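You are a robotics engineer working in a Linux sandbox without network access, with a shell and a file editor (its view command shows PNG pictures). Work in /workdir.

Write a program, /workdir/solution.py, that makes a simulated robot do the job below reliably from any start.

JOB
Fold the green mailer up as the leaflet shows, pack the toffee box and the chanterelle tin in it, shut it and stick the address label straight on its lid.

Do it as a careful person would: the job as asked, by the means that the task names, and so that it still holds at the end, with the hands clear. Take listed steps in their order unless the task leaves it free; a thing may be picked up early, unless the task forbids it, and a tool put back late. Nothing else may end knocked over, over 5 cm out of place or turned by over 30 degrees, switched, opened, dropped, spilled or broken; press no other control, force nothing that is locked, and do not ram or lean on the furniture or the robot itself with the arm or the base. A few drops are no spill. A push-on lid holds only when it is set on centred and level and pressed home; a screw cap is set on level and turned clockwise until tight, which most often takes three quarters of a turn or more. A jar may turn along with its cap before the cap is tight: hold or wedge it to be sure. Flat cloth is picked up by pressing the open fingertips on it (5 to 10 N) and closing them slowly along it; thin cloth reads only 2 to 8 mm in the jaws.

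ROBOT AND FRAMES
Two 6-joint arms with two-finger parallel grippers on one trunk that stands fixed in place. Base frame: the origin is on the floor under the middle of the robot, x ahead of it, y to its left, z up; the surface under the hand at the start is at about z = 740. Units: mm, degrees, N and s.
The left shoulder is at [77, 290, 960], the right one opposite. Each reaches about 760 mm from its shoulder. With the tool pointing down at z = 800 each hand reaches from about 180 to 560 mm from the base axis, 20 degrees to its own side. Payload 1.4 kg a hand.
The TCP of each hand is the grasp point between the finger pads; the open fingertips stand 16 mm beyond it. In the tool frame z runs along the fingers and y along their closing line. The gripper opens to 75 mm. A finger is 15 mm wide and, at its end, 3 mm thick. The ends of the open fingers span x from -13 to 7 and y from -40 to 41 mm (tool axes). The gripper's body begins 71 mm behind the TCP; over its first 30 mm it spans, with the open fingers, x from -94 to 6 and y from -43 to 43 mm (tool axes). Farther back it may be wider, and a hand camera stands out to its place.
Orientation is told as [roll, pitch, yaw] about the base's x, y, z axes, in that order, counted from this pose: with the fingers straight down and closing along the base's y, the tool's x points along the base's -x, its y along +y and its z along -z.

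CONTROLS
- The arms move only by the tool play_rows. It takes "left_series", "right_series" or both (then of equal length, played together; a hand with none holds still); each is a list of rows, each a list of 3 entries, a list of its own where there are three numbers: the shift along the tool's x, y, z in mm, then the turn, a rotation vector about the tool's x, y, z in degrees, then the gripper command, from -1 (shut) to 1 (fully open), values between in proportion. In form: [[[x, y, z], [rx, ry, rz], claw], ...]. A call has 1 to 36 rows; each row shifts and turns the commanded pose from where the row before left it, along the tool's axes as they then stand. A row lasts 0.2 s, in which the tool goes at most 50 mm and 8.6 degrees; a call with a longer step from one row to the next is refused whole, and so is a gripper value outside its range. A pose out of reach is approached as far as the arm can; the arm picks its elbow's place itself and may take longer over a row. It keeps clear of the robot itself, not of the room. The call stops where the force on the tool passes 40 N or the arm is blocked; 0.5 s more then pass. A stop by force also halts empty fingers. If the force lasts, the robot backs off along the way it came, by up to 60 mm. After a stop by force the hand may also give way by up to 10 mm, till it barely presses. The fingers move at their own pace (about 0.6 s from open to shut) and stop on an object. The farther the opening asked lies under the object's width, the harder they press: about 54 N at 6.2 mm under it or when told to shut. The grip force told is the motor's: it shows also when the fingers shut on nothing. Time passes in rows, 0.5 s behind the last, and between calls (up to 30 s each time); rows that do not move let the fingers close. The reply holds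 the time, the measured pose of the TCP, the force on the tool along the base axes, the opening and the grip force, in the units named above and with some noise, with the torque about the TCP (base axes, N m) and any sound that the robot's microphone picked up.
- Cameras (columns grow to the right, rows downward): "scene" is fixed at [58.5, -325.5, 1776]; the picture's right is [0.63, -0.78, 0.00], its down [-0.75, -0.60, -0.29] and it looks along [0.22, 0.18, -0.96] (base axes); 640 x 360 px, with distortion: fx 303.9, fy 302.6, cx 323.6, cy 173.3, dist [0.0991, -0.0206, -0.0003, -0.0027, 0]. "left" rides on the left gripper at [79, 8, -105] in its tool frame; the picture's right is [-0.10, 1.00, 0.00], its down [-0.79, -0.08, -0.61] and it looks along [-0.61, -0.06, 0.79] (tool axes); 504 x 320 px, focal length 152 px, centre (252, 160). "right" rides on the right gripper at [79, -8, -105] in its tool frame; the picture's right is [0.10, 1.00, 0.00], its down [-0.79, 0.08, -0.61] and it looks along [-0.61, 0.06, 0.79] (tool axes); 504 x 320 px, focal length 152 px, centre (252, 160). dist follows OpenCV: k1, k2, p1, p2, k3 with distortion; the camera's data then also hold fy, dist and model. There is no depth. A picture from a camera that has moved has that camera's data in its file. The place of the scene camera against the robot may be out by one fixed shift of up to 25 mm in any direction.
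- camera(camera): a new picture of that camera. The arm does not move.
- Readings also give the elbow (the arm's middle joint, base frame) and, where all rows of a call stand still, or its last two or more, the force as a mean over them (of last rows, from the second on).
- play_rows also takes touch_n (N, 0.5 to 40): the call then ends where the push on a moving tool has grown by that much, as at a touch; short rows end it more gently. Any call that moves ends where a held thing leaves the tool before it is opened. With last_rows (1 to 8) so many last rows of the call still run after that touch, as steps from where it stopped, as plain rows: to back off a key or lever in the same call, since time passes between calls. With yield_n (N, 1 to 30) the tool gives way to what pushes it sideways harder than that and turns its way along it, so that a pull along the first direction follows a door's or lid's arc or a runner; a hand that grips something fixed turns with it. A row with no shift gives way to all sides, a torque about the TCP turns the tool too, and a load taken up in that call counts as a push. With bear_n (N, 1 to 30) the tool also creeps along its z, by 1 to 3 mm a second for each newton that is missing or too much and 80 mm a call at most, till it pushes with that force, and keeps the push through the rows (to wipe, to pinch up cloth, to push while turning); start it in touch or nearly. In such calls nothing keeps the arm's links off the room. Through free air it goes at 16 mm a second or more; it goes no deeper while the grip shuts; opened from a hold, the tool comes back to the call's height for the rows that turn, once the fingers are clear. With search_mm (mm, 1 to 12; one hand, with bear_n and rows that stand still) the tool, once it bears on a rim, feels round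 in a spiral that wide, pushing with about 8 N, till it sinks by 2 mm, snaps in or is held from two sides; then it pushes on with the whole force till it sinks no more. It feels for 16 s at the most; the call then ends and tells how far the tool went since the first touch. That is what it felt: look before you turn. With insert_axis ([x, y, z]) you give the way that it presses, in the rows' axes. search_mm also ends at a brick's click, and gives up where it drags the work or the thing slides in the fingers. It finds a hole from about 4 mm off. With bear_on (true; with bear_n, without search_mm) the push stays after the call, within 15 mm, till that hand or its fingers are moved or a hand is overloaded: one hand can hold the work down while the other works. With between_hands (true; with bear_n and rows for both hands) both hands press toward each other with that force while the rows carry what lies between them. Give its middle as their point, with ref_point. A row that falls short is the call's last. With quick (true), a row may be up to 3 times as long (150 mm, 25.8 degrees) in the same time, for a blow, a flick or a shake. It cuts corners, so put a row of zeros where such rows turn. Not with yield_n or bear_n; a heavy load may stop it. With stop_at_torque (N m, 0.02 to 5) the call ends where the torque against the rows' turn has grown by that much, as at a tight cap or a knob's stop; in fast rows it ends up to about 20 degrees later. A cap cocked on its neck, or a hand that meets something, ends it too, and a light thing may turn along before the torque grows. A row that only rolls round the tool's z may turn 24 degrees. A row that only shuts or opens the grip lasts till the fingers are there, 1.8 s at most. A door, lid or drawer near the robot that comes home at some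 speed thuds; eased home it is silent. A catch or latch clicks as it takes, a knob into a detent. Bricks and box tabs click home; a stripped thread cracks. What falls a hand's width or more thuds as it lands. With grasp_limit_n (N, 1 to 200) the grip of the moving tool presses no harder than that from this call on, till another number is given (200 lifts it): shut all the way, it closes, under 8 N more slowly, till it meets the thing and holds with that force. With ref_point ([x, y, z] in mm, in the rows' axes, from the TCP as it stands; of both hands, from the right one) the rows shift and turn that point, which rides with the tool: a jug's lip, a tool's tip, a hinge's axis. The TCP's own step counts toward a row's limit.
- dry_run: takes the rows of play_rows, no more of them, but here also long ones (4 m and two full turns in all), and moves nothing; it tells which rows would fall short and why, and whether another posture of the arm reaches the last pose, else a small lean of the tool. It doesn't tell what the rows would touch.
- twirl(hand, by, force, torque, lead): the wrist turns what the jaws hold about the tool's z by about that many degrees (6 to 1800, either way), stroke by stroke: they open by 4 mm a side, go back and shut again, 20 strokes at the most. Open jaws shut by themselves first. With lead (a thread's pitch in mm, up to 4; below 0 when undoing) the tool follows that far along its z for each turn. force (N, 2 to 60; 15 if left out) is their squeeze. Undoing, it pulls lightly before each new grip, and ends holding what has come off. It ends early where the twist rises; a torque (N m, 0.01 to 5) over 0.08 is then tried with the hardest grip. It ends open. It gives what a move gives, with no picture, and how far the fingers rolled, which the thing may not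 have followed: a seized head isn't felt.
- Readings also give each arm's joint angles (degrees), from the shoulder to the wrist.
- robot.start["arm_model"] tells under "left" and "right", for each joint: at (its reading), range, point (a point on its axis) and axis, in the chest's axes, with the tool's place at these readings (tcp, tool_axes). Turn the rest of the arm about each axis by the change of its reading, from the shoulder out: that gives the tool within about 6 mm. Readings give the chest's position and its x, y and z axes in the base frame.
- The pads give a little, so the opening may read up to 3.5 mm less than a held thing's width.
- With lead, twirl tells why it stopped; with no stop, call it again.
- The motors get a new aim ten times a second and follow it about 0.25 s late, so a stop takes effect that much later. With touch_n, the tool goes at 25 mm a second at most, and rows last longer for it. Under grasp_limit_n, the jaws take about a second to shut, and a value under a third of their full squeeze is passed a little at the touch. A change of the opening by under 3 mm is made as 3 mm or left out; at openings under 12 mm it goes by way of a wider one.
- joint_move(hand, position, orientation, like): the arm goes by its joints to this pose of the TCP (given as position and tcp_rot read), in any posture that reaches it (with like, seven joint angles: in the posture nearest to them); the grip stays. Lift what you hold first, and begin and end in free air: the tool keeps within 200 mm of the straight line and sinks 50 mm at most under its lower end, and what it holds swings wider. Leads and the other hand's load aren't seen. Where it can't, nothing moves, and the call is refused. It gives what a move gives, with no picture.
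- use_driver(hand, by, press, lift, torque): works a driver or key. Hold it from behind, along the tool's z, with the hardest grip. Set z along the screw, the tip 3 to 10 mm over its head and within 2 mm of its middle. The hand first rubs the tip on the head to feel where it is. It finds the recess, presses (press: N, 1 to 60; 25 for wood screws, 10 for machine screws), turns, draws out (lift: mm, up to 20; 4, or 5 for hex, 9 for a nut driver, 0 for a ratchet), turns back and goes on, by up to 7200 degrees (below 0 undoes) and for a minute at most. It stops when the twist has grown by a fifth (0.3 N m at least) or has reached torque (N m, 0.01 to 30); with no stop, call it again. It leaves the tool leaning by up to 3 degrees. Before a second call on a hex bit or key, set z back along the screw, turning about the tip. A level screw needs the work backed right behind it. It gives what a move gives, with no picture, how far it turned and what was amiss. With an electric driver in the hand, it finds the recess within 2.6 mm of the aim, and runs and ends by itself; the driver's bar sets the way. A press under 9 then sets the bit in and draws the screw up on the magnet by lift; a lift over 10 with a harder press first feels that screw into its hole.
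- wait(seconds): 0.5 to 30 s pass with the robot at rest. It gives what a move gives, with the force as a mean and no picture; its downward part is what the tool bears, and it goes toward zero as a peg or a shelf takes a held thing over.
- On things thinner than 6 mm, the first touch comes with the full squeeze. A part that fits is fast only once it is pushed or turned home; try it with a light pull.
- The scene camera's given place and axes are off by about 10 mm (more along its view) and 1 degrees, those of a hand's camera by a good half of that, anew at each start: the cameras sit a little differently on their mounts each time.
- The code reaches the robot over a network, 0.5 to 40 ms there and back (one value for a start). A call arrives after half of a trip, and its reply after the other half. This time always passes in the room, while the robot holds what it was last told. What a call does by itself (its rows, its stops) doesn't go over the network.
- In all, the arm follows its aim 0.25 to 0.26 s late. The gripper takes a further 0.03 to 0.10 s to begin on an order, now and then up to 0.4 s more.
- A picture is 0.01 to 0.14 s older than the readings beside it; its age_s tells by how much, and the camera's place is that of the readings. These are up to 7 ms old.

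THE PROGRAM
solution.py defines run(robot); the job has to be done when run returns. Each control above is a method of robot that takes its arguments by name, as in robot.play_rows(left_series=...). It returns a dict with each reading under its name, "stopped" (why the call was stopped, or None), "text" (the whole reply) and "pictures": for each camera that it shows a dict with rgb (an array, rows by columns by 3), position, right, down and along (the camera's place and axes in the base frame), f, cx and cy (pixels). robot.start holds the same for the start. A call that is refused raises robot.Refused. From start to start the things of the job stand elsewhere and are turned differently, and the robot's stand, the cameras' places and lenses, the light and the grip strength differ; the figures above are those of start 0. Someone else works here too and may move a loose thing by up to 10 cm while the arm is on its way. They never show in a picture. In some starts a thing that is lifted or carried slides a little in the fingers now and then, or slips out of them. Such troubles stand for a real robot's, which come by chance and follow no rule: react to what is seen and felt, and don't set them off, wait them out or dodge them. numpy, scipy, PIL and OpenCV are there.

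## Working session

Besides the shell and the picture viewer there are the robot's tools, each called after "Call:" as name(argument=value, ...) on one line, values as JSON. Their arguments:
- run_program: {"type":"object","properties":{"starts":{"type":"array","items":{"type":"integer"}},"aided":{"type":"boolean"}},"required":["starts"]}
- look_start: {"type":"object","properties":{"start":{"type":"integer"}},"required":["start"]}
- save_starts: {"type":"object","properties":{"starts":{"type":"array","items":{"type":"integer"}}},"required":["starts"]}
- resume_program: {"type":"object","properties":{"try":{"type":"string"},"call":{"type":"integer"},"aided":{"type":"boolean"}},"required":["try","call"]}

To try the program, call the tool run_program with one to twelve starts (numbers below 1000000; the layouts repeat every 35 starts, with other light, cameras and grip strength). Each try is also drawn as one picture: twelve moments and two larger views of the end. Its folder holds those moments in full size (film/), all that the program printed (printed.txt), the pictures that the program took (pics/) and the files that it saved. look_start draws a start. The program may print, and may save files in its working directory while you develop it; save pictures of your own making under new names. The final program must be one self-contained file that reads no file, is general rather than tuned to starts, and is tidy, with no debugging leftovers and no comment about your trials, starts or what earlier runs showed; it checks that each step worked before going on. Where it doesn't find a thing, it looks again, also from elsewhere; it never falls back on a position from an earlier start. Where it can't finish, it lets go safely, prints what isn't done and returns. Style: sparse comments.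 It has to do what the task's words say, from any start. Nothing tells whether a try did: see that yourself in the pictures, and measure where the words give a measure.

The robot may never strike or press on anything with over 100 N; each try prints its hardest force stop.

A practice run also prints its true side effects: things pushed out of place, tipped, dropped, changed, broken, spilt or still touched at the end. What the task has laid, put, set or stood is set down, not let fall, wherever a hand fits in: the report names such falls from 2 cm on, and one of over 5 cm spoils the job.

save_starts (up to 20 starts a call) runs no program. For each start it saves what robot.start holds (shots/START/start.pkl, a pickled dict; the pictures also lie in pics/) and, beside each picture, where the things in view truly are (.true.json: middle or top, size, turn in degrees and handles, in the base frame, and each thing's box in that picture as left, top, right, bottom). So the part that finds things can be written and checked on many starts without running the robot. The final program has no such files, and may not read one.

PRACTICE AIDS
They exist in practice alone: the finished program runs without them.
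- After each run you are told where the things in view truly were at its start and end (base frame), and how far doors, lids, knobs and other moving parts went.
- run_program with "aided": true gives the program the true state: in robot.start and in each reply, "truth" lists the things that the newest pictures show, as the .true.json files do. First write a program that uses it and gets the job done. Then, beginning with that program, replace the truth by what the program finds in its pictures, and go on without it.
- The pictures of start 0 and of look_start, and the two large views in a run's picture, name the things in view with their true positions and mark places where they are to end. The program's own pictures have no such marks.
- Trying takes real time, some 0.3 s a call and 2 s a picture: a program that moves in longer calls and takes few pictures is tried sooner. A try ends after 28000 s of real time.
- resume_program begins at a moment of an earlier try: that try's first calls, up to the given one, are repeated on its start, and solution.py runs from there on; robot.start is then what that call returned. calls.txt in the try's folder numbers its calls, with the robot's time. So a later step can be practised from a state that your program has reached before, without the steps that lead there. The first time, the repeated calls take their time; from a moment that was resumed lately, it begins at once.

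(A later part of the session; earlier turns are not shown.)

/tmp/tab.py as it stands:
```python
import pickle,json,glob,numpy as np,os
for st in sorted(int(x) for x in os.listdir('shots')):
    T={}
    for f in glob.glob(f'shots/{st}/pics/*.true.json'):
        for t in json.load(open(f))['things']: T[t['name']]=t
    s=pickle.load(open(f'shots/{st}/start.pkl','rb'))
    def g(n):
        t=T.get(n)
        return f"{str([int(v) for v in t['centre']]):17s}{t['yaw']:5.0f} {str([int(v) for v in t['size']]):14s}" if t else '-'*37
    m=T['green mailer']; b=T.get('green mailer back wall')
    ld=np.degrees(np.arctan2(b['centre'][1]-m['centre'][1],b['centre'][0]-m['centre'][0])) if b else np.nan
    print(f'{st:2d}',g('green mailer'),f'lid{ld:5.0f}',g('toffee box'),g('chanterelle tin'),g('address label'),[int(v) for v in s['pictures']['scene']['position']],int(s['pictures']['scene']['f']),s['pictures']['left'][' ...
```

View /tmp/a.png

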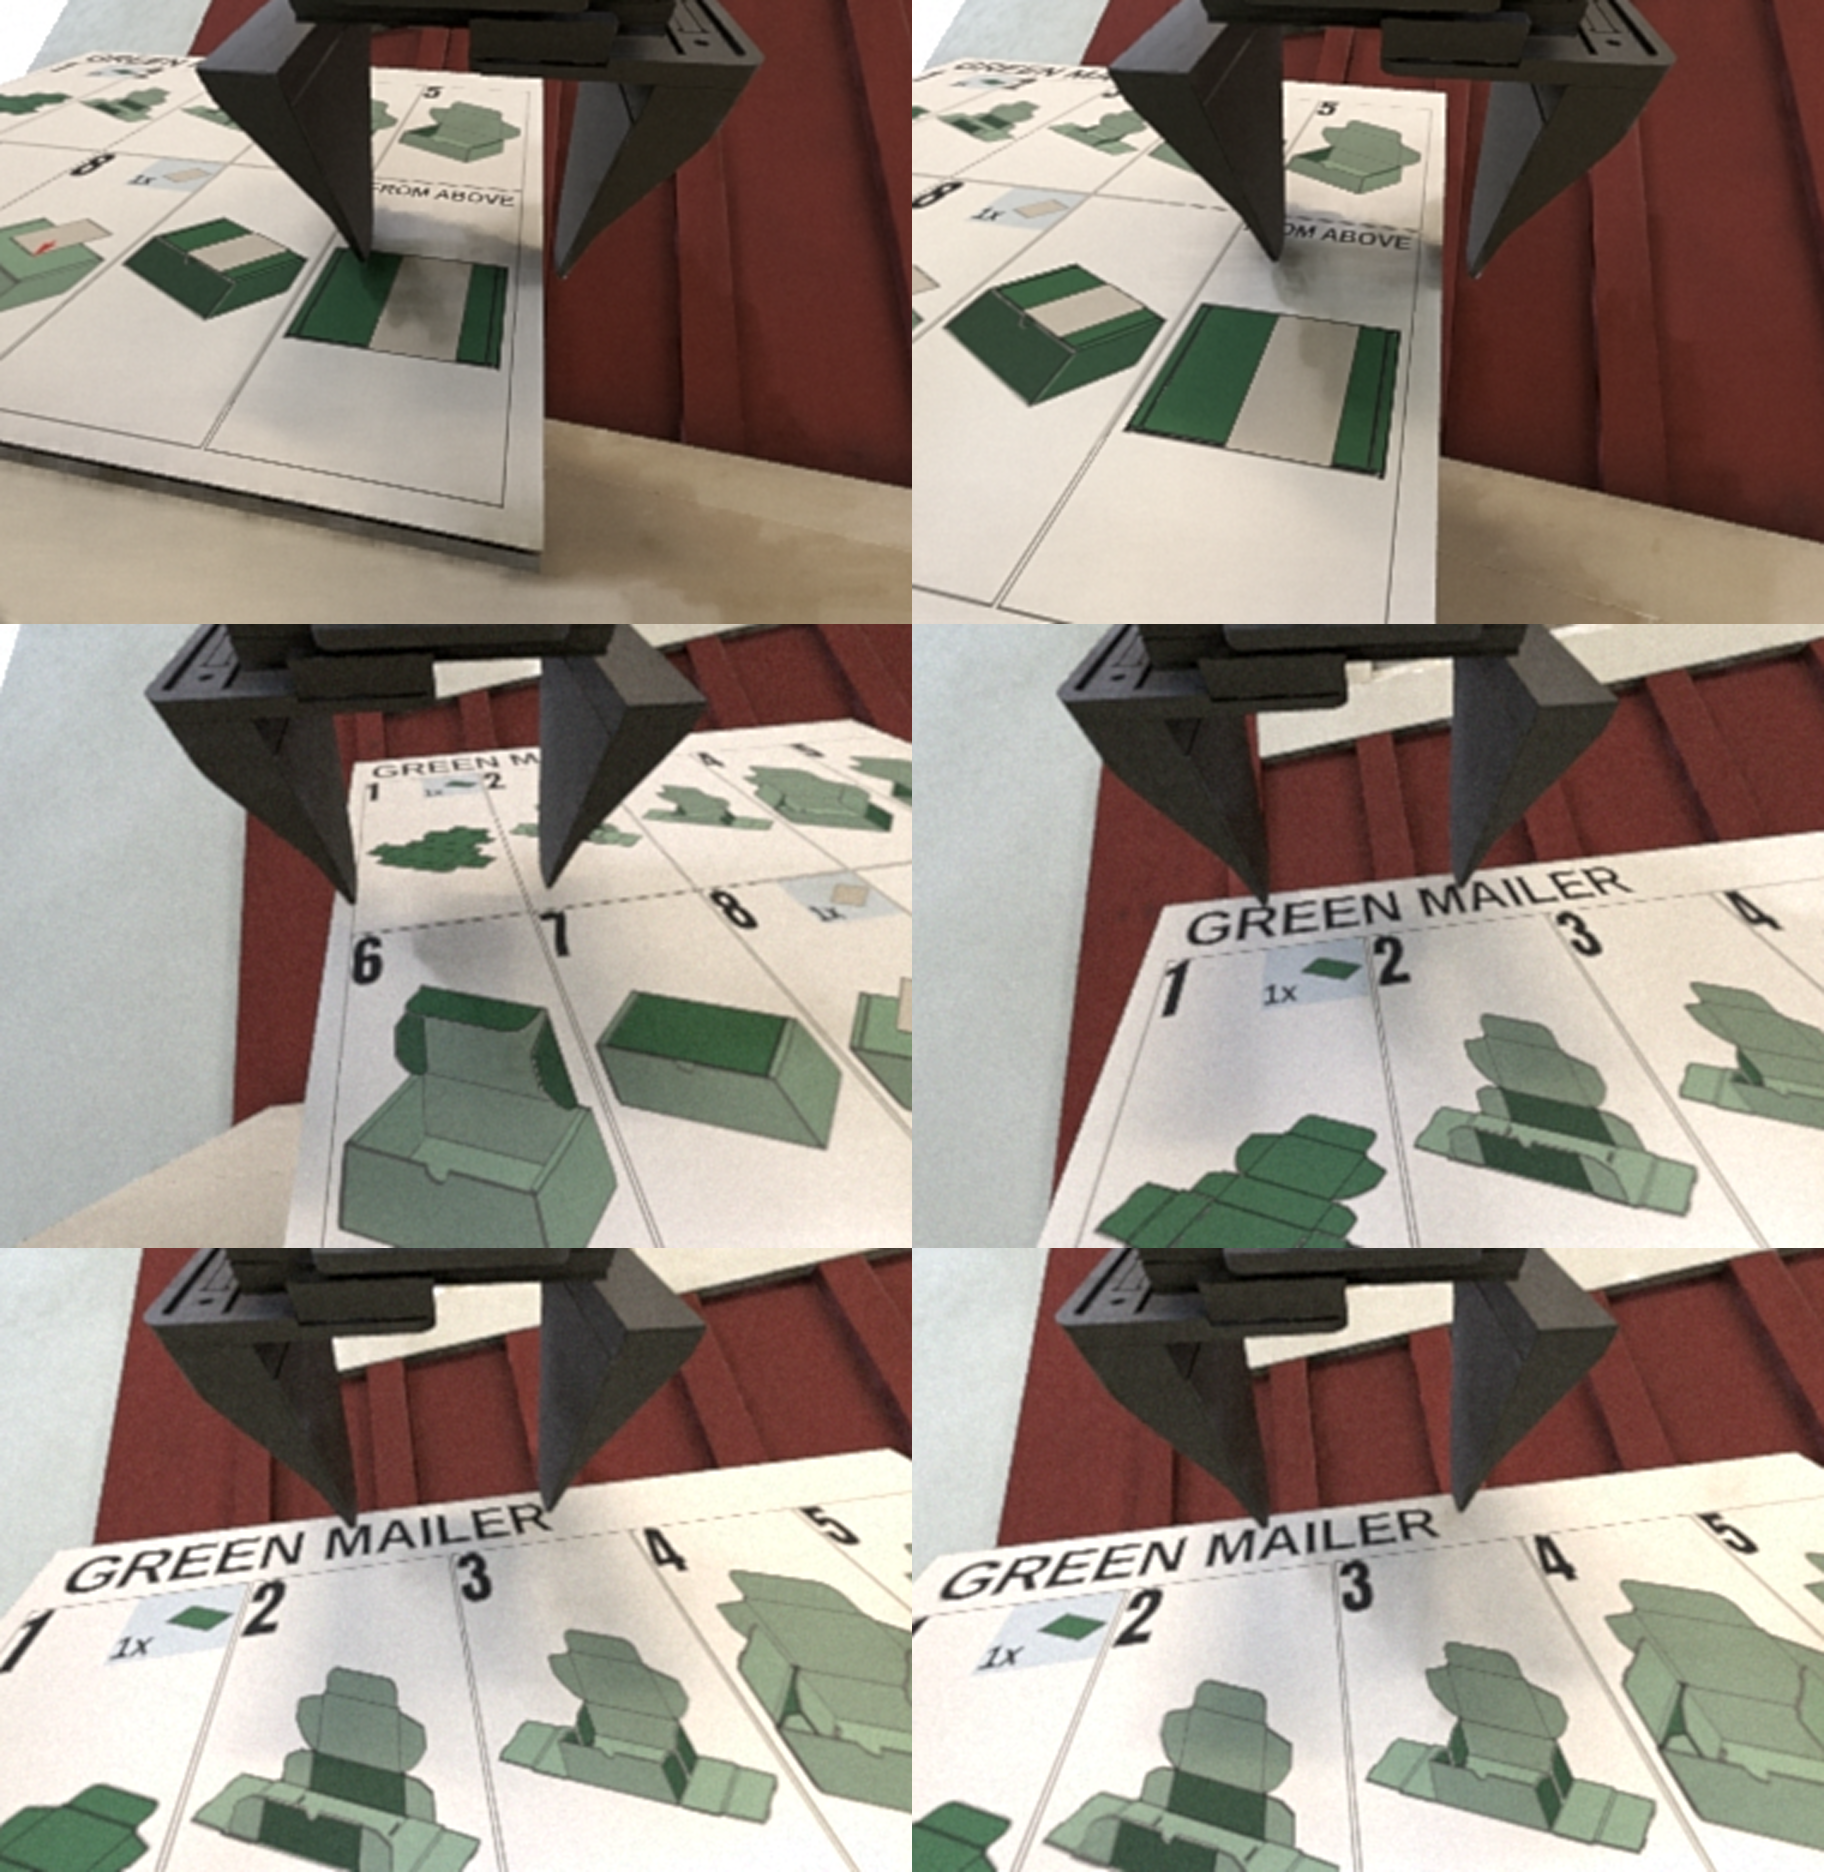

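```bash
mkdir -p /workdir/dev; cd /workdir
cat > dev/lib.py <<'E'
import numpy as np, pickle, os, time
from scipy.spatial.transform import Rotation as Rot, Slerp
np.set_printoptions(precision=1,suppress=True,linewidth=160)
R0=np.diag([-1.,1,-1])
def rpy(r): return Rot.from_euler('xyz',r,degrees=True).as_matrix()@R0
def to_rpy(R): return Rot.from_matrix(R@R0).as_euler('xyz',degrees=True)
def rot(axis,deg):
    a=np.array(axis,float); return Rot.from_rotvec(a/np.linalg.norm(a)*deg,degrees=True).as_matrix()
def V(*a): return np.array(a,float)
class Dev:
    def __init__(s,robot):
        s.r=robot; s.last=robot.start; s.log=[]
        s.cmd={h:s.meas(h) for h in ('left','right')}
        s.g={h:s.last[h+'_finger_gap']/37.5-1 for h in ('left','right')}
        s.g={h:float(np.clip(v,-1,1)) for h,v in s.g.items()}
        s.n=0
    def meas(s,h): return np.array(s.last[h+'_position']),rpy(s.last[h+'_tcp_rot'])
    def F(s,h): return np.array(s.last[h+'_contact_force'])
    def rows(s,h,path,start=None):
        p,R=start or s.cmd[h]; out=[]
        for q,Q,g in path:
            out.append([[float(v) for v in R.T@(q-p)],[float(v) for v in Rot.from_matrix(R.T@Q).as_rotvec(degrees=True)],float(g)])
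            p,R=q,Q
        return out
    def line(s,h,p,R=None,g=None,step=30,ang=7,n=None,start=None):
        p0,Ra=start or s.cmd[h]; p=np.array(p,float); R=Ra if R is None else R; g=s.g[h] if g is None else g
        rv=Rot.from_matrix(Ra.T@R).as_rotvec(degrees=True)
        n=n or int(max(np.linalg.norm(p-p0)/step,np.linalg.norm(rv)/ang))+1
        return [(p0+(p-p0)*i/n,Ra@Rot.from_rotvec(rv*i/n,degrees=True).as_matrix(),g) for i in range(1,n+1)]
    def play(s,paths,**kw):
        n=max(len(p) for p in paths.values())
        paths={h:p+[p[-1]]*(n-len(p)) for h,p in paths.items()}
        for i in range(0,n,36):
            r=s.r.play_rows(**{h+'_series':s.rows(h,p[i:i+36]) for h,p in paths.items()},**kw); s.n+=1
            s.last=r; s.log.append({k:v for k,v in r.items() if k!='pictures'})
            for h,p in paths.items():
                e=p[i:i+36][-1]; s.cmd[h]=e[:2]; s.g[h]=e[2]
            if r['stopped']:
                print('  stopped:',r['stopped'])
                for h in paths: s.cmd[h]=s.meas(h)
                break
        return r
    def go(s,h,p,R=None,g=None,step=30,ang=7,n=None,**kw):
        return s.play({h:s.line(h,p,R,g,step,ang,n)},**kw)
    def show(s,h,tag=''):
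        p,R=s.meas(h)
        print(f'[{s.n}]',tag,h[0],'cmd',s.cmd[h][0],'pos',p,'rpy',to_rpy(R),'F',s.F(h),'gap',s.last[h+'_finger_gap'])
    def pic(s,c,name=None):
        r=s.r.camera(camera=c); s.n+=1; p=r['pictures'][c]
        s.truth={t['name'].replace('green mailer ',''):t for t in r.get('truth',[])}
        if name:
            pickle.dump(dict(pic=p,read={k:v for k,v in s.last.items() if k not in('pictures','truth')},truth=s.truth),open(f'{name}_{c}.pkl','wb'))
        return p
    def angles(s,t=None):
        t=t or {t['name'].replace('green mailer ',''):t for t in s.last.get('truth',[])}
        m=t.get('green mailer',{})
        print('   M',m.get('centre'),m.get('yaw'),m.get('tilt'),{k:v['now'] for k,v in t.items() if 'now' in v and abs(v['now'])>0.5})
E
cat > solution.py <<'E'
exec(open('/workdir/dev/lib.py').read())
def run(robot):
    d=Dev(robot)
    d.play({'left':d.line('left',[330,330,950],rpy([0,0,0])),'right':d.line('right',[330,-330,950],rpy([0,0,0]))})
    d.show('left');d.show('right')
    d.pic('scene','flat')
    d.go('right',[400,-20,950],rpy([0,-30,0]),-1); d.pic('right','flat')
    d.go('right',[400,-20,900],rpy([0,10,0]),-1); d.pic('right','flat2')
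    d.go('right',[390,-7,780],rpy([0,0,0]),-1); d.show('right');d.pic('right','flat3')
    d.go('right',[390,-7,745],step=3,touch_n=4); d.show('right','touch'); print(d.last['text'])
    z=d.cmd['right'][0][2]
    for dz in (0,-2,-4,-6,-8,-10,-10,-8,-6,-4,-2,0,2,4,6):
        d.play({'right':d.line('right',[390,-7,z+dz],n=1)*3}); d.show('right',dz)
    d.go('right',[390,-7,900])
    d.go('right',[390,-60,900],g=1)
    d.go('left',[400,60,830],rpy([-75,0,0])@rot([0,0,1],0),1,); d.show('left');d.pic('left','grip1');d.pic('right','grip1');d.pic('scene','grip1')
E
```

```text
(no output)
```

Call:
run_program(starts=[28], aided=true)

```text
start 28: the program ran to its end; ended at 32 s after 30 calls; force stops 0; side effects: none; picture: runs/007_start28/film.png
truly, at the start (base frame, mm): green mailer middle [390.0, -7.0, 741.0], turned -85.0 degrees; toffee box middle [438.0, 402.0, 749.0], turned 180.0 degrees; green mailer inside top [394.0, -7.0, 743.0], turned -85.0 degrees; chanterelle tin middle [559.0, 314.0, 749.0], turned 11.0 degrees; address label middle [548.0, -293.0, 815.0], turned -81.0 degrees; green mailer left inner wall middle [374.0, 183.0, 741.0], turned to 0.0 degrees (shut 90.0, open 0.0); green mailer right front ear middle [314.0, -129.0, 741.0], turned to -0.0 degrees (shut 90.0, open 0.0); green mailer left wall top middle [377.0, 150.0, 741.0], turned to 0.0 degrees (shut 90.0, open 0.0); green mailer left outer wall middle [380.0, 117.0, 741.0], turned to -0.0 degrees (shut 90.0, open 0.0); green mailer front wall middle [304.0, -14.0, 741.0], turned to 0.0 degrees (shut 90.0, open 0.0); green mailer right outer wall middle [400.0, -131.0, 741.0], turned to -0.0 degrees (shut 90.0, open 0.0); green mailer right wall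 top middle [403.0, -164.0, 741.0], turned to 0.0 degrees (shut 90.0, open 0.0); green mailer left back ear middle [466.0, 115.0, 741.0], turned to 0.0 degrees (shut 90.0, open 0.0); green mailer left front ear middle [295.0, 100.0, 741.0], turned to -0.0 degrees (shut 90.0, open 0.0); green mailer right inner wall middle [406.0, -198.0, 741.0], turned to 0.0 degrees (shut 90.0, open 0.0); green mailer right back ear middle [485.0, -114.0, 741.0], turned to 0.0 degrees (shut 90.0, open 0.0)
truly, at the end (base frame, mm): green mailer middle [390.0, -7.0, 741.0], turned -85.0 degrees; toffee box middle [438.0, 402.0, 749.0], turned 180.0 degrees; green mailer inside top [394.0, -7.0, 743.0], turned -85.0 degrees; chanterelle tin middle [559.0, 314.0, 749.0], turned 11.0 degrees; address label middle [548.0, -293.0, 815.0], turned -81.0 degrees; green mailer left outer wall middle [380.0, 117.0, 741.0], turned to -0.0 degrees (shut 90.0, open 0.0); green mailer left back ear middle [466.0, 115.0, 741.0], turned to 0.0 degrees (shut 90.0, open 0.0); green mailer left wall top middle [377.0, 150.0, 741.0], turned to 0.0 degrees (shut 90.0, open 0.0); green mailer back wall middle [477.0, 0.0, 741.0], turned to -0.0 degrees (shut 90.0, open 0.0); green mailer left front ear middle [295.0, 100.0, 741.0], turned to -0.0 degrees (shut 90.0, open 0.0); green mailer front wall middle [304.0, -14.0, 741.0], turned to 0.0 degrees (shut 90.0, open 0.0); green mailer left inner wall middle [374.0, 183.0, 741.0], turned to 0.0 degrees (shut 90.0, open 0.0); green mailer right outer wall middle [400.0, -131.0, 741.0], turned to -0.0 degrees (shut 90.0, open 0.0); green mailer right front ear middle [314.0, -129.0, 741.0], turned to -0.0 degrees (shut 90.0, open 0.0); green mailer right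 wall top middle [403.0, -164.0, 741.0], turned to 0.0 degrees (shut 90.0, open 0.0); green mailer left lid wing middle [554.0, 112.0, 741.0], turned to 0.0 degrees (shut 90.0, open 0.0)
truly, parts that move: green mailer left inner wall turns from 90 (shut) to 0 (open) degrees: 0 at the start, 0 to 0 on the way, 0 at the end; green mailer right front ear turns from 90 (shut) to 0 (open) degrees: -0 at the start, -0 to -0 on the way, -0 at the end; green mailer left wall top turns from 90 (shut) to 0 (open) degrees: 0 at the start, 0 to 0 on the way, 0 at the end; green mailer left outer wall turns from 90 (shut) to 0 (open) degrees: -0 at the start, -0 to -0 on the way, -0 at the end; green mailer front wall turns from 90 (shut) to 0 (open) degrees: 0 at the start, 0 to 0 on the way, 0 at the end; green mailer right outer wall turns from 90 (shut) to 0 (open) degrees: -0 at the start, -0 to -0 on the way, -0 at the end; green mailer right wall top turns from 90 (shut) to 0 (open) degrees: 0 at the start, 0 to 0 on the way, 0 at the end; green mailer left back ear turns from 90 (shut) to 0 (open) degrees: 0 at the start, 0 to 0 on the way, 0 at the end
t_force: [0.2, 0.3, -0.8]
left_torque: [-0.02, 0.0, 0.04]
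left_finger_gap: 75.0
left_grasp_force: 0.1
left_joint angles: [-5.6, 9.4, 0.0, 101.6, 69.0, 90.3, -5.3]
left_elbow: [122.9, 306.1, 1220.1]
right_position: [401.7, -6.6, 781.2]
right_tcp_rot: [0.1, -5.7, 0.1]
right_contact_force: [0.5, 0.3, -0.4]
right_torque: [0.01, 0.02, 0.01]
right_finger_gap: 0.0
right_grasp_force: 41.2
right_joint angles: [38.5, 53.2, 0.0, 72.3, 50.0, 93.5, 38.2]
right_elbow: [241.0, -156.0, 1118.0]
right joints allow a turn about the tool's z of: [80.0, -160.0]
chest position: [-0.1, 0.2, 959.9]
chest axes: [[1.0, 0.0, 0.0], [0.0, 1.0, 0.0], [0.0, 0.0, 1.0]]
stopped in row 4 (right hand): the force on the tool changed by as much as was asked; the commanded pose now lies on the row's line, as far along as the tool got
[10] 0 r cmd [390.   -7.  781.2] pos [390.5  -7.3 780.3] rpy [ 0.  -5.5  0.2] F [ 4.3  2.2 -0.9] gap 0.0
[11] -2 r cmd [390.   -7.  779.2] pos [390.7  -6.5 779.9] rpy [ 0.1 -5.6  0.2] F [-2.  -1.5  0.7] gap 0.0
[12] -4 r cmd [390.   -7.  777.2] pos [391.3  -6.5 778.6] rpy [ 0.1 -5.7  0.1] F [-0.6 -1.   0.2] gap 0.0
[13] -6 r cmd [390.   -7.  775.2] pos [391.4  -6.8 776. ] rpy [ 0.  -5.9  0.2] F [ 5.7  3.7 -1.5] gap 0.0
[14] -8 r cmd [390.   -7.  773.2] pos [390.7  -7.4 773.4] rpy [ 0.  -5.9  0.1] F [ 1.8  1.  -0.5] gap 0.0
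[15] -10 r cmd [390.   -7.  771.2] pos [391.2  -7.2 773. ] rpy [ 0.1 -6.   0.1] F [ 0.1 -0.2  0.8] gap 0.0
[16] -10 r cmd [390.   -7.  771.2] pos [391.2  -7.2 773. ] rpy [ 0.1 -5.9  0.1] F [-0.6 -0.2  0. ] gap 0.0
[17] -8 r cmd [390.   -7.  773.2] pos [390.8  -6.2 773.7] rpy [ 0.2 -6.   0.2] F [-1.2 -2.2  0.1] gap 0.0
[18] -6 r cmd [390.   -7.  775.2] pos [390.9  -6.3 774.6] rpy [ 0.1 -6.   0.2] F [-0.6 -0.3 -1.3] gap 0.0
[19] -4 r cmd [390.   -7.  777.2] pos [390.6  -6.4 776.3] rpy [ 0.1 -6.   0.2] F [ 2.1  2.2 -0.4] gap 0.0
[20] -2 r cmd [390.   -7.  779.2] pos [390.6  -7.2 779.4] rpy [ 0.1 -6.   0.1] F [ 3.2  2.8 -0.9] gap 0.0
[21] 0 r cmd [390.   -7.  781.2] pos [391.3  -7.  781.3] rpy [ 0.1 -6.   0.1] F [-0.5  0.1 -0.7] gap 0.0
[22] 2 r cmd [390.   -7.  783.2] pos [391.4  -7.7 783.3] rpy [ 0.1 -6.   0. ] F [ 3.2  1.8 -1.2] gap 0.0
[23] 4 r cmd [390.   -7.  785.2] pos [390.9  -7.4 784.3] rpy [ 0.1 -6.   0.1] F [-0.1  0.2 -0.9] gap 0.0
[24] 6 r cmd [390.   -7.  787.2] pos [390.8  -6.9 786.7] rpy [ 0.1 -5.9  0.1] F [-1.  -0.9 -1.5] gap 0.0
[27]  l cmd [400.  60. 830.] pos [400.7  63.2 831.2] rpy [-74.5  -0.5   0.4] F [-0.2  0.9  2.4] gap 75.0
```

```bash
cd /workdir; head -12 runs/007_start28/printed.txt | cut -c1-400; cat > dev/view.py <<'E'
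import sys,glob,cv2,numpy as np,pickle
# usage: view.py run scale cols item... ; item = file prefix in pics/ or pkl name, optional @x0,y0,x1,y1
run=sys.argv[1]
d=sorted(glob.glob('/workdir/runs/*'))[-1] if run=='last' else glob.glob(f'/workdir/runs/{int(run):03d}_*')[0]
sc=float(sys.argv[2]);cols=int(sys.argv[3]);ims=[]
for it in sys.argv[4:]:
    crop=None
    if '@' in it: it,c=it.split('@');crop=[int(v) for v in c.split(',')]
    fs=sorted(glob.glob(f'{d}/{it}.pkl'),key=lambda f:__import__('os').path.getmtime(f)) or sorted(glob.glob(f'{d}/pics/{it}.png')) or sorted(glob.glob(f'{d}/{it}.png'))
    for f in fs:
        im=pickle.load(open(f,'rb'))['pic']['rgb'][:,:,::-1] if f.endswith('pkl') else cv2.imread(f)
        if crop: im=im[crop[1]:crop[3],crop[0]:crop[2]]
        im=cv2.resize(im,None,fx=sc,fy=sc,interpolation=cv2.INTER_CUBIC if sc>1 else cv2.INTER_AREA)
        cv2.putText(im,f.split('/')[-1][:-4],(3,14),0,0.5,(0,255,255),1); ims.append(im)
H=max(i.shape[0] for i in ims);W=max(i.shape[1] for i in ims)
out=np.zeros((H*((len(ims)+cols-1)//cols),W*cols,3),np.uint8)
for k,i in enumerate(ims): out[k//cols*H:k//cols*H+i.shape[0],k%cols*W:k%cols*W+i.shape[1]]=i
cv2.imwrite('/tmp/a.png',out);print(d,len(ims),out.shape)
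E
python3 dev/view.py last 1.5 2 'flat*' 'grip*'
```

```text
[1]  l cmd [330. 330. 950.] pos [328.2 330.9 948.6] rpy [ 0.3 -0.1  0.3] F [2.4 0.6 0.9] gap 75.0
[1]  r cmd [ 330. -330.  950.] pos [ 328.1 -334.3  951.2] rpy [-0.5 -0.1  0. ] F [2.8 0.2 0.8] gap 75.0
[7]  r cmd [390.  -7. 780.] pos [401.8  -6.5 787.2] rpy [ 0.1 -5.8  0.1] F [-4.7 -4.1  0.8] gap 0.0
  stopped: stopped in row 4 (right hand): the force on the tool changed by as much as was asked; the commanded pose now lies on the row's line, as far along as the tool got
[9] touch r cmd [401.7  -6.6 781.2] pos [401.7  -6.6 781.2] rpy [ 0.1 -5.7  0.1] F [ 0.5  0.3 -0.4] gap 0.0
clock: 9.6
left_position: [328.0, 331.2, 948.6]
left_tcp_rot: [0.3, 0.0, 0.3]
left_contact_force: [0.2, 0.3, -0.8]
left_torque: [-0.02, 0.0, 0.04]
left_finger_gap: 75.0
left_grasp_force: 0.1
/workdir/runs/007_start28 7 (2160, 1920, 3)
```

View /tmp/a.png

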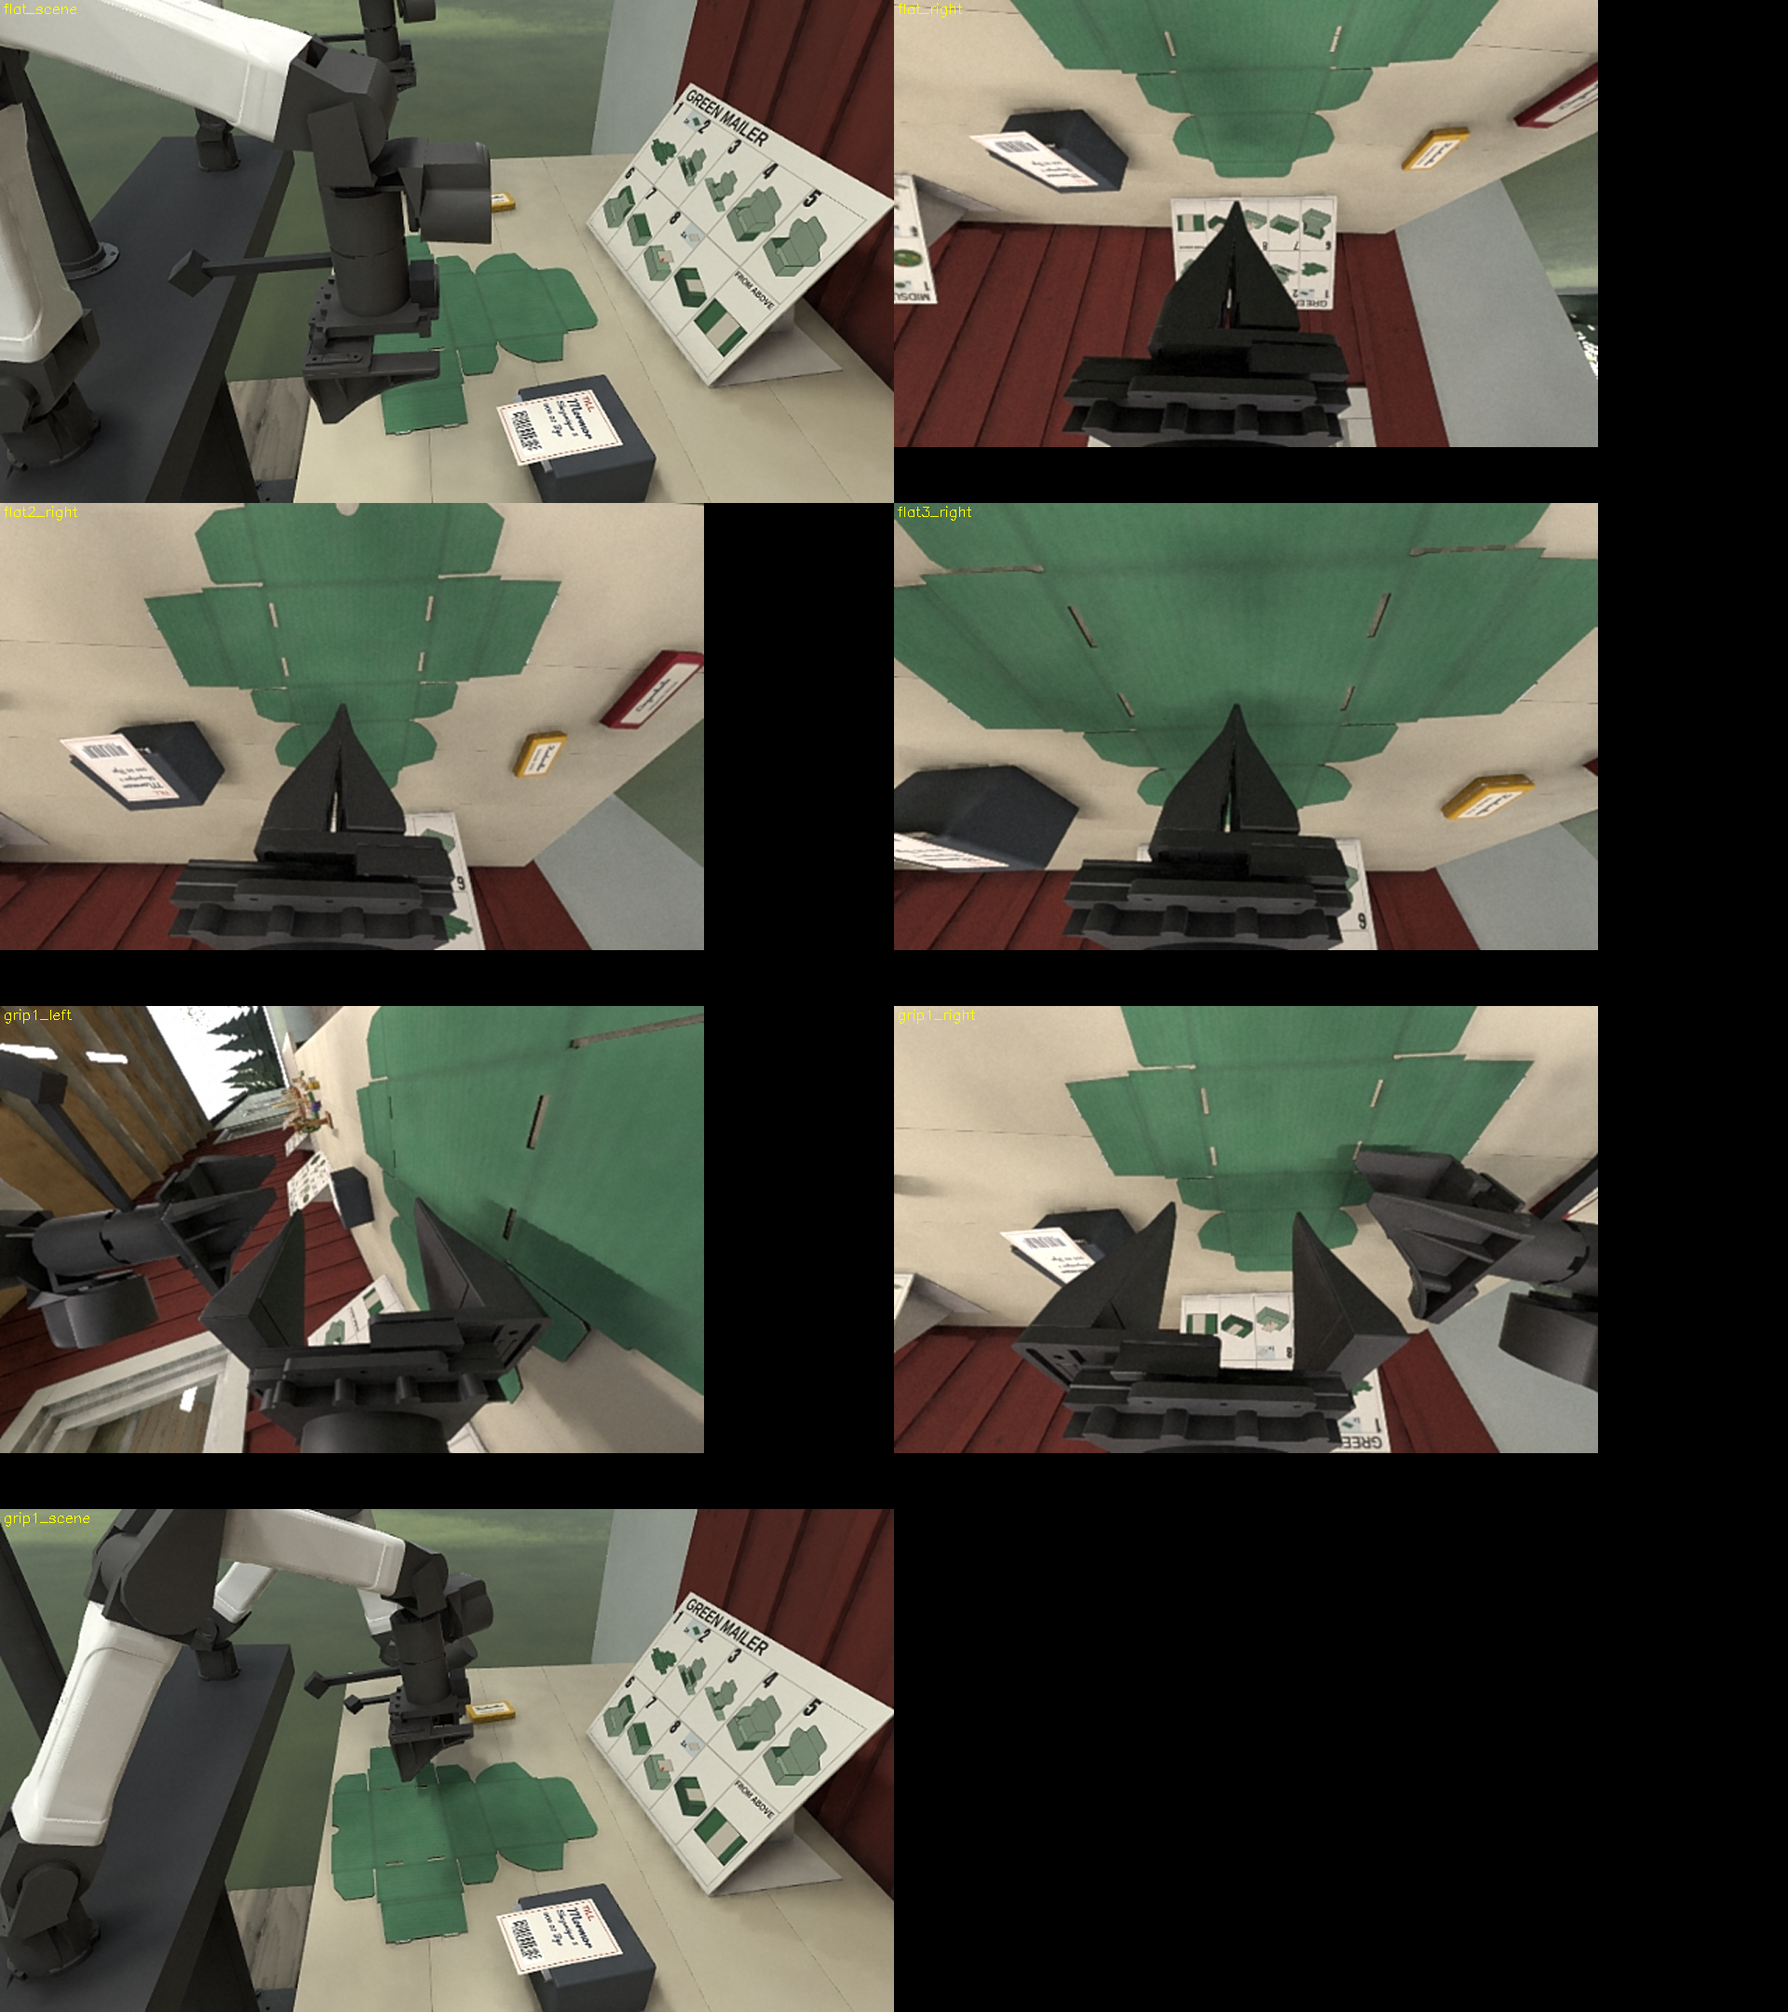

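```bash
cd /workdir; cat > dev/kin.py <<'E'
import numpy as np
from scipy.spatial.transform import Rotation as Rot
def _rod(a,t):
    K=np.array([[0,-a[2],a[1]],[a[2],0,-a[0]],[-a[1],a[0],0]]); return np.eye(3)+np.sin(t)*K+(1-np.cos(t))*K@K
class Kin:
    def __init__(s,start,h):
        m=start['arm_model'][h]; c=np.array(start['chest position']); idx=[0,1,3,4,5,6]
        s.q0=np.radians(np.array(m['at'])[idx]); s.lim=np.radians(np.array(m['range'])[idx])
        s.P=np.array(m['point'])[idx]+c; s.A=np.array(m['axis'])[idx]; s.A/=np.linalg.norm(s.A,axis=1)[:,None]
        s.p=np.array(m['tcp'])+c; s.R=Rot.from_matrix(np.array(m['tool_axes']).T).as_matrix()
    def fk(s,q,full=False):
        R=np.eye(3);t=np.zeros(3);P=[];A=[]
        for i in range(6):
            P.append(R@s.P[i]+t);A.append(R@s.A[i])
            Ri=_rod(s.A[i],q[i]-s.q0[i]); t=R@(s.P[i]-Ri@s.P[i])+t; R=R@Ri
        p=R@s.p+t
        return (p,R@s.R,np.array(P),np.array(A)) if full else (p,R@s.R)
    def ik(s,p,R,q=None):
        q=s.q0.copy() if q is None else q.copy()
        for _ in range(60):
            pp,RR,P,A=s.fk(q,True)
            e=np.r_[(p-pp)/200,Rot.from_matrix(R@RR.T).as_rotvec()]
            if np.linalg.norm(e)<1e-4: break
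            J=np.r_[np.cross(A,pp-P).T/200,A.T]
            dq=np.linalg.solve(J.T@J+1e-3*np.eye(6),J.T@e); q=q+dq*min(1,0.4/np.abs(dq).max())
        ok=np.linalg.norm(e)<2e-3
        mg=np.degrees(np.minimum(q-s.lim[:,0],s.lim[:,1]-q))
        return q,(mg.min() if ok else -999),int(mg.argmin())+1
E
python3 - <<'E'
exec(open('/workdir/dev/lib.py').read());exec(open('/workdir/dev/kin.py').read())
s=pickle.load(open('/workdir/shots/28/start.pkl','rb'))
k=Kin(s,'right')
q,m,j=k.ik(V(401.7,-6.6,781.2),rpy([0.1,-5.7,0.1]));print(np.degrees(q),m,j)
c=s['pictures']['scene'];print(c['position'],c['along']*100,c['right']*100,c['down']*100)
for dist in (380,430):
  p=c['position']+c['along']*dist;a=c['along']
  for nm,ax in (('y',1),('x',0),('z',2)):
    for sg in (1,-1):
      best=[]
      for t in range(0,360,15):
        e=rot(a,t)@c['down'];R=np.zeros((3,3));R[:,ax]=sg*a;R[:,(ax+1)%3]=e;R[:,(ax+2)%3]=np.cross(sg*a,e)
        q,m,j=k.ik(p+R[:,2]*40,R)
        best.append((round(m),t,to_rpy(R).round().tolist(),(p+R[:,2]*40).round().tolist()))
      print(dist,nm,sg,max(best))
E
```

```text
[38.4 53.1 72.5 49.9 93.5 38.2] 38.092696733769735 4
[ 394.4 -700.2 1311.3] [  7.6  83.  -55.2] [99.6 -9.2  0. ] [ -5.1 -55.  -83.4]
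380 y 1 (59, 300, [-53.0, -46.0, 38.0], [457.0, -399.0, 1085.0])
380 y -1 (-26, 285, [69.0, 54.0, -121.0], [461.0, -394.0, 1093.0])
380 x 1 (58, 225, [45.0, -34.0, -95.0], [450.0, -403.0, 1078.0])
380 x -1 (18, 60, [-30.0, 34.0, 85.0], [442.0, -406.0, 1073.0])
380 z 1 (-30, 240, [-53.0, 25.0, -168.0], [427.0, -352.0, 1079.0])
380 z -1 (-37, 345, [159.0, -54.0, 111.0], [420.0, -418.0, 1124.0])
430 y 1 (57, 315, [-43.0, -36.0, 24.0], [454.0, -361.0, 1050.0])
430 y -1 (-28, 270, [90.0, 56.0, -95.0], [467.0, -347.0, 1074.0])
430 x 1 (53, 225, [45.0, -34.0, -95.0], [454.0, -361.0, 1050.0])
430 x -1 (26, 60, [-30.0, 34.0, 85.0], [445.0, -364.0, 1045.0])
430 z 1 (-15, 240, [-53.0, 25.0, -168.0], [430.0, -310.0, 1052.0])
430 z -1 (-40, 345, [159.0, -54.0, 111.0], [424.0, -376.0, 1096.0])
```

```bash
cd /workdir; python3 - <<'E'
s=open('dev/lib.py').read()
s=s.replace("class Dev:","exec(open('/workdir/dev/kin.py').read())\nclass Dev:")
s=s.replace("        s.n=0\n","        s.n=0\n        st=robot.start if 'arm_model' in robot.start else pickle.load(open('/workdir/shots/28/start.pkl','rb'))\n        s.kin={h:Kin(st,h) for h in ('left','right')}\n")
s=s.replace("""            if r['stopped']:
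                print('  stopped:',r['stopped'])
""","""            extra=[l for l in r['text'].split('\\n') if not l.startswith(('clock','left_','right_','chest','left joints','right joints'))]
            if extra: print('  >',s.n,[e[:200] for e in extra])
            if r['stopped'] or any('short' in e for e in extra):
""")
s=s.replace("    def show(","""    def q(s,h): return np.radians(np.array(s.last[h+'_joint angles'])[[0,1,3,4,5,6]])
    def jpath(s,h,p,R,g=None):
        k=s.kin[h];g=s.g[h] if g is None else g;p=np.array(p,float)
        q0,_,_=k.ik(*s.cmd[h],s.q(h));q1,m,j=k.ik(p,R)
        if m<1: print('  unreachable',h,p,to_rpy(R),m,j)
        n=2
        while True:
            P=[k.fk(q0+(q1-q0)*i/n) for i in range(n+1)]
            if all(np.linalg.norm(a[0]-b[0])<35 and Rot.from_matrix(a[1].T@b[1]).magnitude()<0.13 for a,b in zip(P,P[1:])): break
            n+=1+n//5
        return [(a,b,g) for a,b in P[1:-1]]+[(p,R,g)]
    def jgo(s,h,p,R,g=None): return s.play({h:s.jpath(h,p,R,g)})
    def show(""")
open('dev/lib.py','w').write(s)
E
cat > solution.py <<'E'
exec(open('/workdir/dev/lib.py').read())
def run(robot):
    d=Dev(robot)
    d.play({'left':d.line('left',[330,430,950],rpy([0,0,0])),'right':d.line('right',[330,-330,950],rpy([0,0,0]))})
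    d.jgo('right',[457,-399,1085],rpy([-53,-46,38]),-1);d.pic('scene','gy')
    d.go('right',[457,-399,1085],g=1,n=4);d.pic('scene','gy2')
    d.jgo('right',[450,-403,1078],rpy([45,-34,-95]),-1);d.pic('scene','gx')
    d.go('right',[450,-403,1078],g=1,n=4);d.pic('scene','gx2')
    d.jgo('right',[445,-364,1045],rpy([-30,34,85]),-1);d.pic('scene','gx3')
    d.go('right',[445,-364,1045],g=1,n=4);d.pic('scene','gx4')
    d.jgo('right',[390,-7,900],rpy([0,0,0]),-1)
    d.go('right',[390,-7,780]); d.show('right')
    d.go('right',[390,-7,745],step=3,touch_n=6); d.show('right','touch')
    z=d.cmd['right'][0][2]
    for dz in (0,-2,-4,-6,-8,-10,-10,-6,-2,2,6):
        d.play({'right':d.line('right',[390,-7,z+dz],n=1)*3}); d.show('right',dz)
    d.go('right',[390,-7,900],rpy([0,20,0]));d.show('right')
E
```

```text
(no output)
```

Call:
run_program(starts=[28])

```text
start 28: the program ran to its end; ended at 40 s after 28 calls; force stops 0; side effects: none; picture: runs/008_start28/film.png
truly, at the start (base frame, mm): green mailer middle [390.0, -7.0, 741.0], turned -85.0 degrees; toffee box middle [438.0, 402.0, 749.0], turned 180.0 degrees; green mailer inside top [394.0, -7.0, 743.0], turned -85.0 degrees; chanterelle tin middle [559.0, 314.0, 749.0], turned 11.0 degrees; address label middle [548.0, -293.0, 815.0], turned -81.0 degrees; green mailer left inner wall middle [374.0, 183.0, 741.0], turned to 0.0 degrees (shut 90.0, open 0.0); green mailer right front ear middle [314.0, -129.0, 741.0], turned to -0.0 degrees (shut 90.0, open 0.0); green mailer left wall top middle [377.0, 150.0, 741.0], turned to 0.0 degrees (shut 90.0, open 0.0); green mailer left outer wall middle [380.0, 117.0, 741.0], turned to -0.0 degrees (shut 90.0, open 0.0); green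 mailer front wall middle [304.0, -14.0, 741.0], turned to 0.0 degrees (shut 90.0, open 0.0); green mailer right outer wall middle [400.0, -131.0, 741.0], turned to -0.0 degrees (shut 90.0, open 0.0); green mailer right wall top middle [403.0, -164.0, 741.0], turned to 0.0 degrees (shut 90.0, open 0.0); green mailer left back ear middle [466.0, 115.0, 741.0], turned to 0.0 degrees (shut 90.0, open 0.0); green mailer left front ear middle [295.0, 100.0, 741.0], turned to -0.0 degrees (shut 90.0, open 0.0); green mailer right inner wall middle [406.0, -198.0, 741.0], turned to 0.0 degrees (shut 90.0, open 0.0); green mailer right back ear middle [485.0, -114.0, 741.0], turned to 0.0 degrees (shut 90.0, open 0.0)
truly, at the end (base frame, mm): green mailer middle [390.0, -7.0, 741.0], turned -85.0 degrees; toffee box middle [438.0, 402.0, 749.0], turned 180.0 degrees; green mailer inside top [394.0, -7.0, 743.0], turned -85.0 degrees; chanterelle tin middle [559.0, 314.0, 749.0], turned 11.0 degrees; address label middle [548.0, -293.0, 815.0], turned -81.0 degrees; green mailer front wall middle [304.0, -14.0, 741.0], turned to 0.0 degrees (shut 90.0, open 0.0); green mailer back wall middle [477.0, 0.0, 741.0], turned to -0.0 degrees (shut 90.0, open 0.0); green mailer left outer wall middle [380.0, 117.0, 741.0], turned to -0.0 degrees (shut 90.0, open 0.0); green mailer right outer wall middle [400.0, -131.0, 741.0], turned to -0.0 degrees (shut 90.0, open 0.0); green mailer left front ear middle [295.0, 100.0, 741.0], turned to -0.0 degrees (shut 90.0, open 0.0); green mailer left back ear middle [466.0, 115.0, 741.0], turned to 0.0 degrees (shut 90.0, open 0.0); green mailer right front ear middle [314.0, -129.0, 741.0], turned to -0.0 degrees (shut 90.0, open 0.0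); green mailer right back ear middle [485.0, -114.0, 741.0], turned to 0.0 degrees (shut 90.0, open 0.0); green mailer left wall top middle [377.0, 150.0, 741.0], turned to 0.0 degrees (shut 90.0, open 0.0); green mailer right wall top middle [403.0, -164.0, 741.0], turned to 0.0 degrees (shut 90.0, open 0.0); green mailer lid middle [562.0, 7.0, 741.0], turned to -0.0 degrees (shut 90.0, open 0.0)
truly, parts that move: green mailer left inner wall turns from 90 (shut) to 0 (open) degrees: 0 at the start, 0 to 0 on the way, 0 at the end; green mailer right front ear turns from 90 (shut) to 0 (open) degrees: -0 at the start, -0 to -0 on the way, -0 at the end; green mailer left wall top turns from 90 (shut) to 0 (open) degrees: 0 at the start, 0 to 0 on the way, 0 at the end; green mailer left outer wall turns from 90 (shut) to 0 (open) degrees: -0 at the start, -0 to -0 on the way, -0 at the end; green mailer front wall turns from 90 (shut) to 0 (open) degrees: 0 at the start, 0 to 0 on the way, 0 at the end; green mailer right outer wall turns from 90 (shut) to 0 (open) degrees: -0 at the start, -0 to -0 on the way, -0 at the end; green mailer right wall top turns from 90 (shut) to 0 (open) degrees: 0 at the start, 0 to 0 on the way, 0 at the end; green mailer left back ear turns from 90 (shut) to 0 (open) degrees: 0 at the start, 0 to 0 on the way, 0 at the end
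[15]  r cmd [390.  -7. 780.] pos [388.7  -6.8 780.8] rpy [ 0.1 -0.1  0.2] F [0.6 1.  1.6] gap 0.0
  > 16 ["stopped in row 4 (right hand): the force on the tool changed by as much as was asked; the commanded pose now lies on the row's line, as far along as the tool got"]
[16] touch r cmd [389.   -7.6 774.8] pos [389.   -7.6 774.8] rpy [0.  0.  0.1] F [ 1.5  2.  -0.9] gap 0.0
[17] 0 r cmd [390.   -7.  774.8] pos [390.6  -6.5 776.3] rpy [ 0.1 -0.2  0.1] F [-2.7 -0.9  1. ] gap 0.0
[18] -2 r cmd [390.   -7.  772.8] pos [390.7  -6.5 774.3] rpy [ 0.  -0.1  0.1] F [-0.3 -0.8  0.2] gap 0.0
[19] -4 r cmd [390.   -7.  770.8] pos [390.5  -6.3 772.3] rpy [ 0.  -0.1  0.1] F [-0.2 -0.4  0.6] gap 0.0
[20] -6 r cmd [390.   -7.  768.8] pos [390.5  -6.4 769.3] rpy [ 0.  -0.1  0.1] F [0.2 0.  0.5] gap 0.0
[21] -8 r cmd [390.   -7.  766.8] pos [390.4  -6.6 767.3] rpy [ 0.  -0.1  0.1] F [-0.6  0.   1.5] gap 0.0
[22] -10 r cmd [390.   -7.  764.8] pos [390.2  -7.  765.6] rpy [0. 0. 0.] F [-1.2 -0.1  0.8] gap 0.0
[23] -10 r cmd [390.   -7.  764.8] pos [390.2  -7.  765.6] rpy [0. 0. 0.] F [-1.  -0.5  0.8] gap 0.0
[24] -6 r cmd [390.   -7.  768.8] pos [390.7  -7.9 767.3] rpy [-0.1  0.   0. ] F [ 0.4  0.9 -0.9] gap 0.0
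[25] -2 r cmd [390.   -7.  772.8] pos [390.2  -7.7 771.1] rpy [-0.1  0.   0.1] F [ 1.2  0.6 -1.6] gap 0.0
[26] 2 r cmd [390.   -7.  776.8] pos [390.5  -7.4 775.2] rpy [-0.1  0.   0.1] F [ 1.   0.8 -1.5] gap 0.0
[27] 6 r cmd [390.   -7.  780.8] pos [390.3  -7.5 777.9] rpy [-0.1  0.   0.1] F [ 1.3  0.3 -0.9] gap 0.0
  > 28 ['right hand out of reach, approached as far as the arm can: row 3 (row 3: joint 4 at its end (1 is at the shoulder); short by 19.0 mm and 3.0 degrees)']
[28]  r cmd [389.2  -8.9 851.7] pos [389.2  -8.9 851.7] rpy [-0.1 11.7 -0. ] F [-6.1 -2.6 -1.4] gap 0.0
```

```bash
cd /workdir; cat > /tmp/g.py <<'E'
exec(open('/workdir/dev/lib.py').read())
import cv2,glob
d=sorted(glob.glob('/workdir/runs/*'))[-1]
def proj(c,P):
    X=(np.atleast_2d(P)-c['position'])@np.array([c['right'],c['down'],c['along']]).T
    return cv2.projectPoints(X,np.zeros(3),np.zeros(3),np.array([[c['f'],0,c['cx']],[0,c.get('fy',c['f']),c['cy']],[0,0,1]]),np.array(c.get('dist',[0.]*5),float))[0][:,0]
out=[]
for nm,ax,off in (('gy',0,-44),('gx',1,0),('gx2',1,0)):
    s=pickle.load(open(f'{d}/{nm}_scene.pkl','rb'));p=np.array(s['read']['right_position']);R=rpy(s['read']['right_tcp_rot'])
    a,z=np.meshgrid(np.arange(-130,130,0.4),np.arange(-280,50,0.4))
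    P=p+a.reshape(-1,1)*R[:,ax]+z.reshape(-1,1)*R[:,2]
    uv=proj(s['pic'],P).reshape(*a.shape,2).astype(np.float32)
    im=cv2.remap(s['pic']['rgb'][:,:,::-1],uv[...,0],uv[...,1],cv2.INTER_CUBIC)
    im=(255*(im/255.)**0.55).astype(np.uint8)
    for v in range(-120,130,20):
        for w in range(-280,50,20): cv2.circle(im,(int((v+130)/.4),int((w+280)/.4)),4 if v==0 and w==0 else 1,(0,0,255),-1)
    out.append(im)
cv2.imwrite('/tmp/a.png',np.hstack(out))
E
python3 /tmp/g.py
```

```text
(no output)
```

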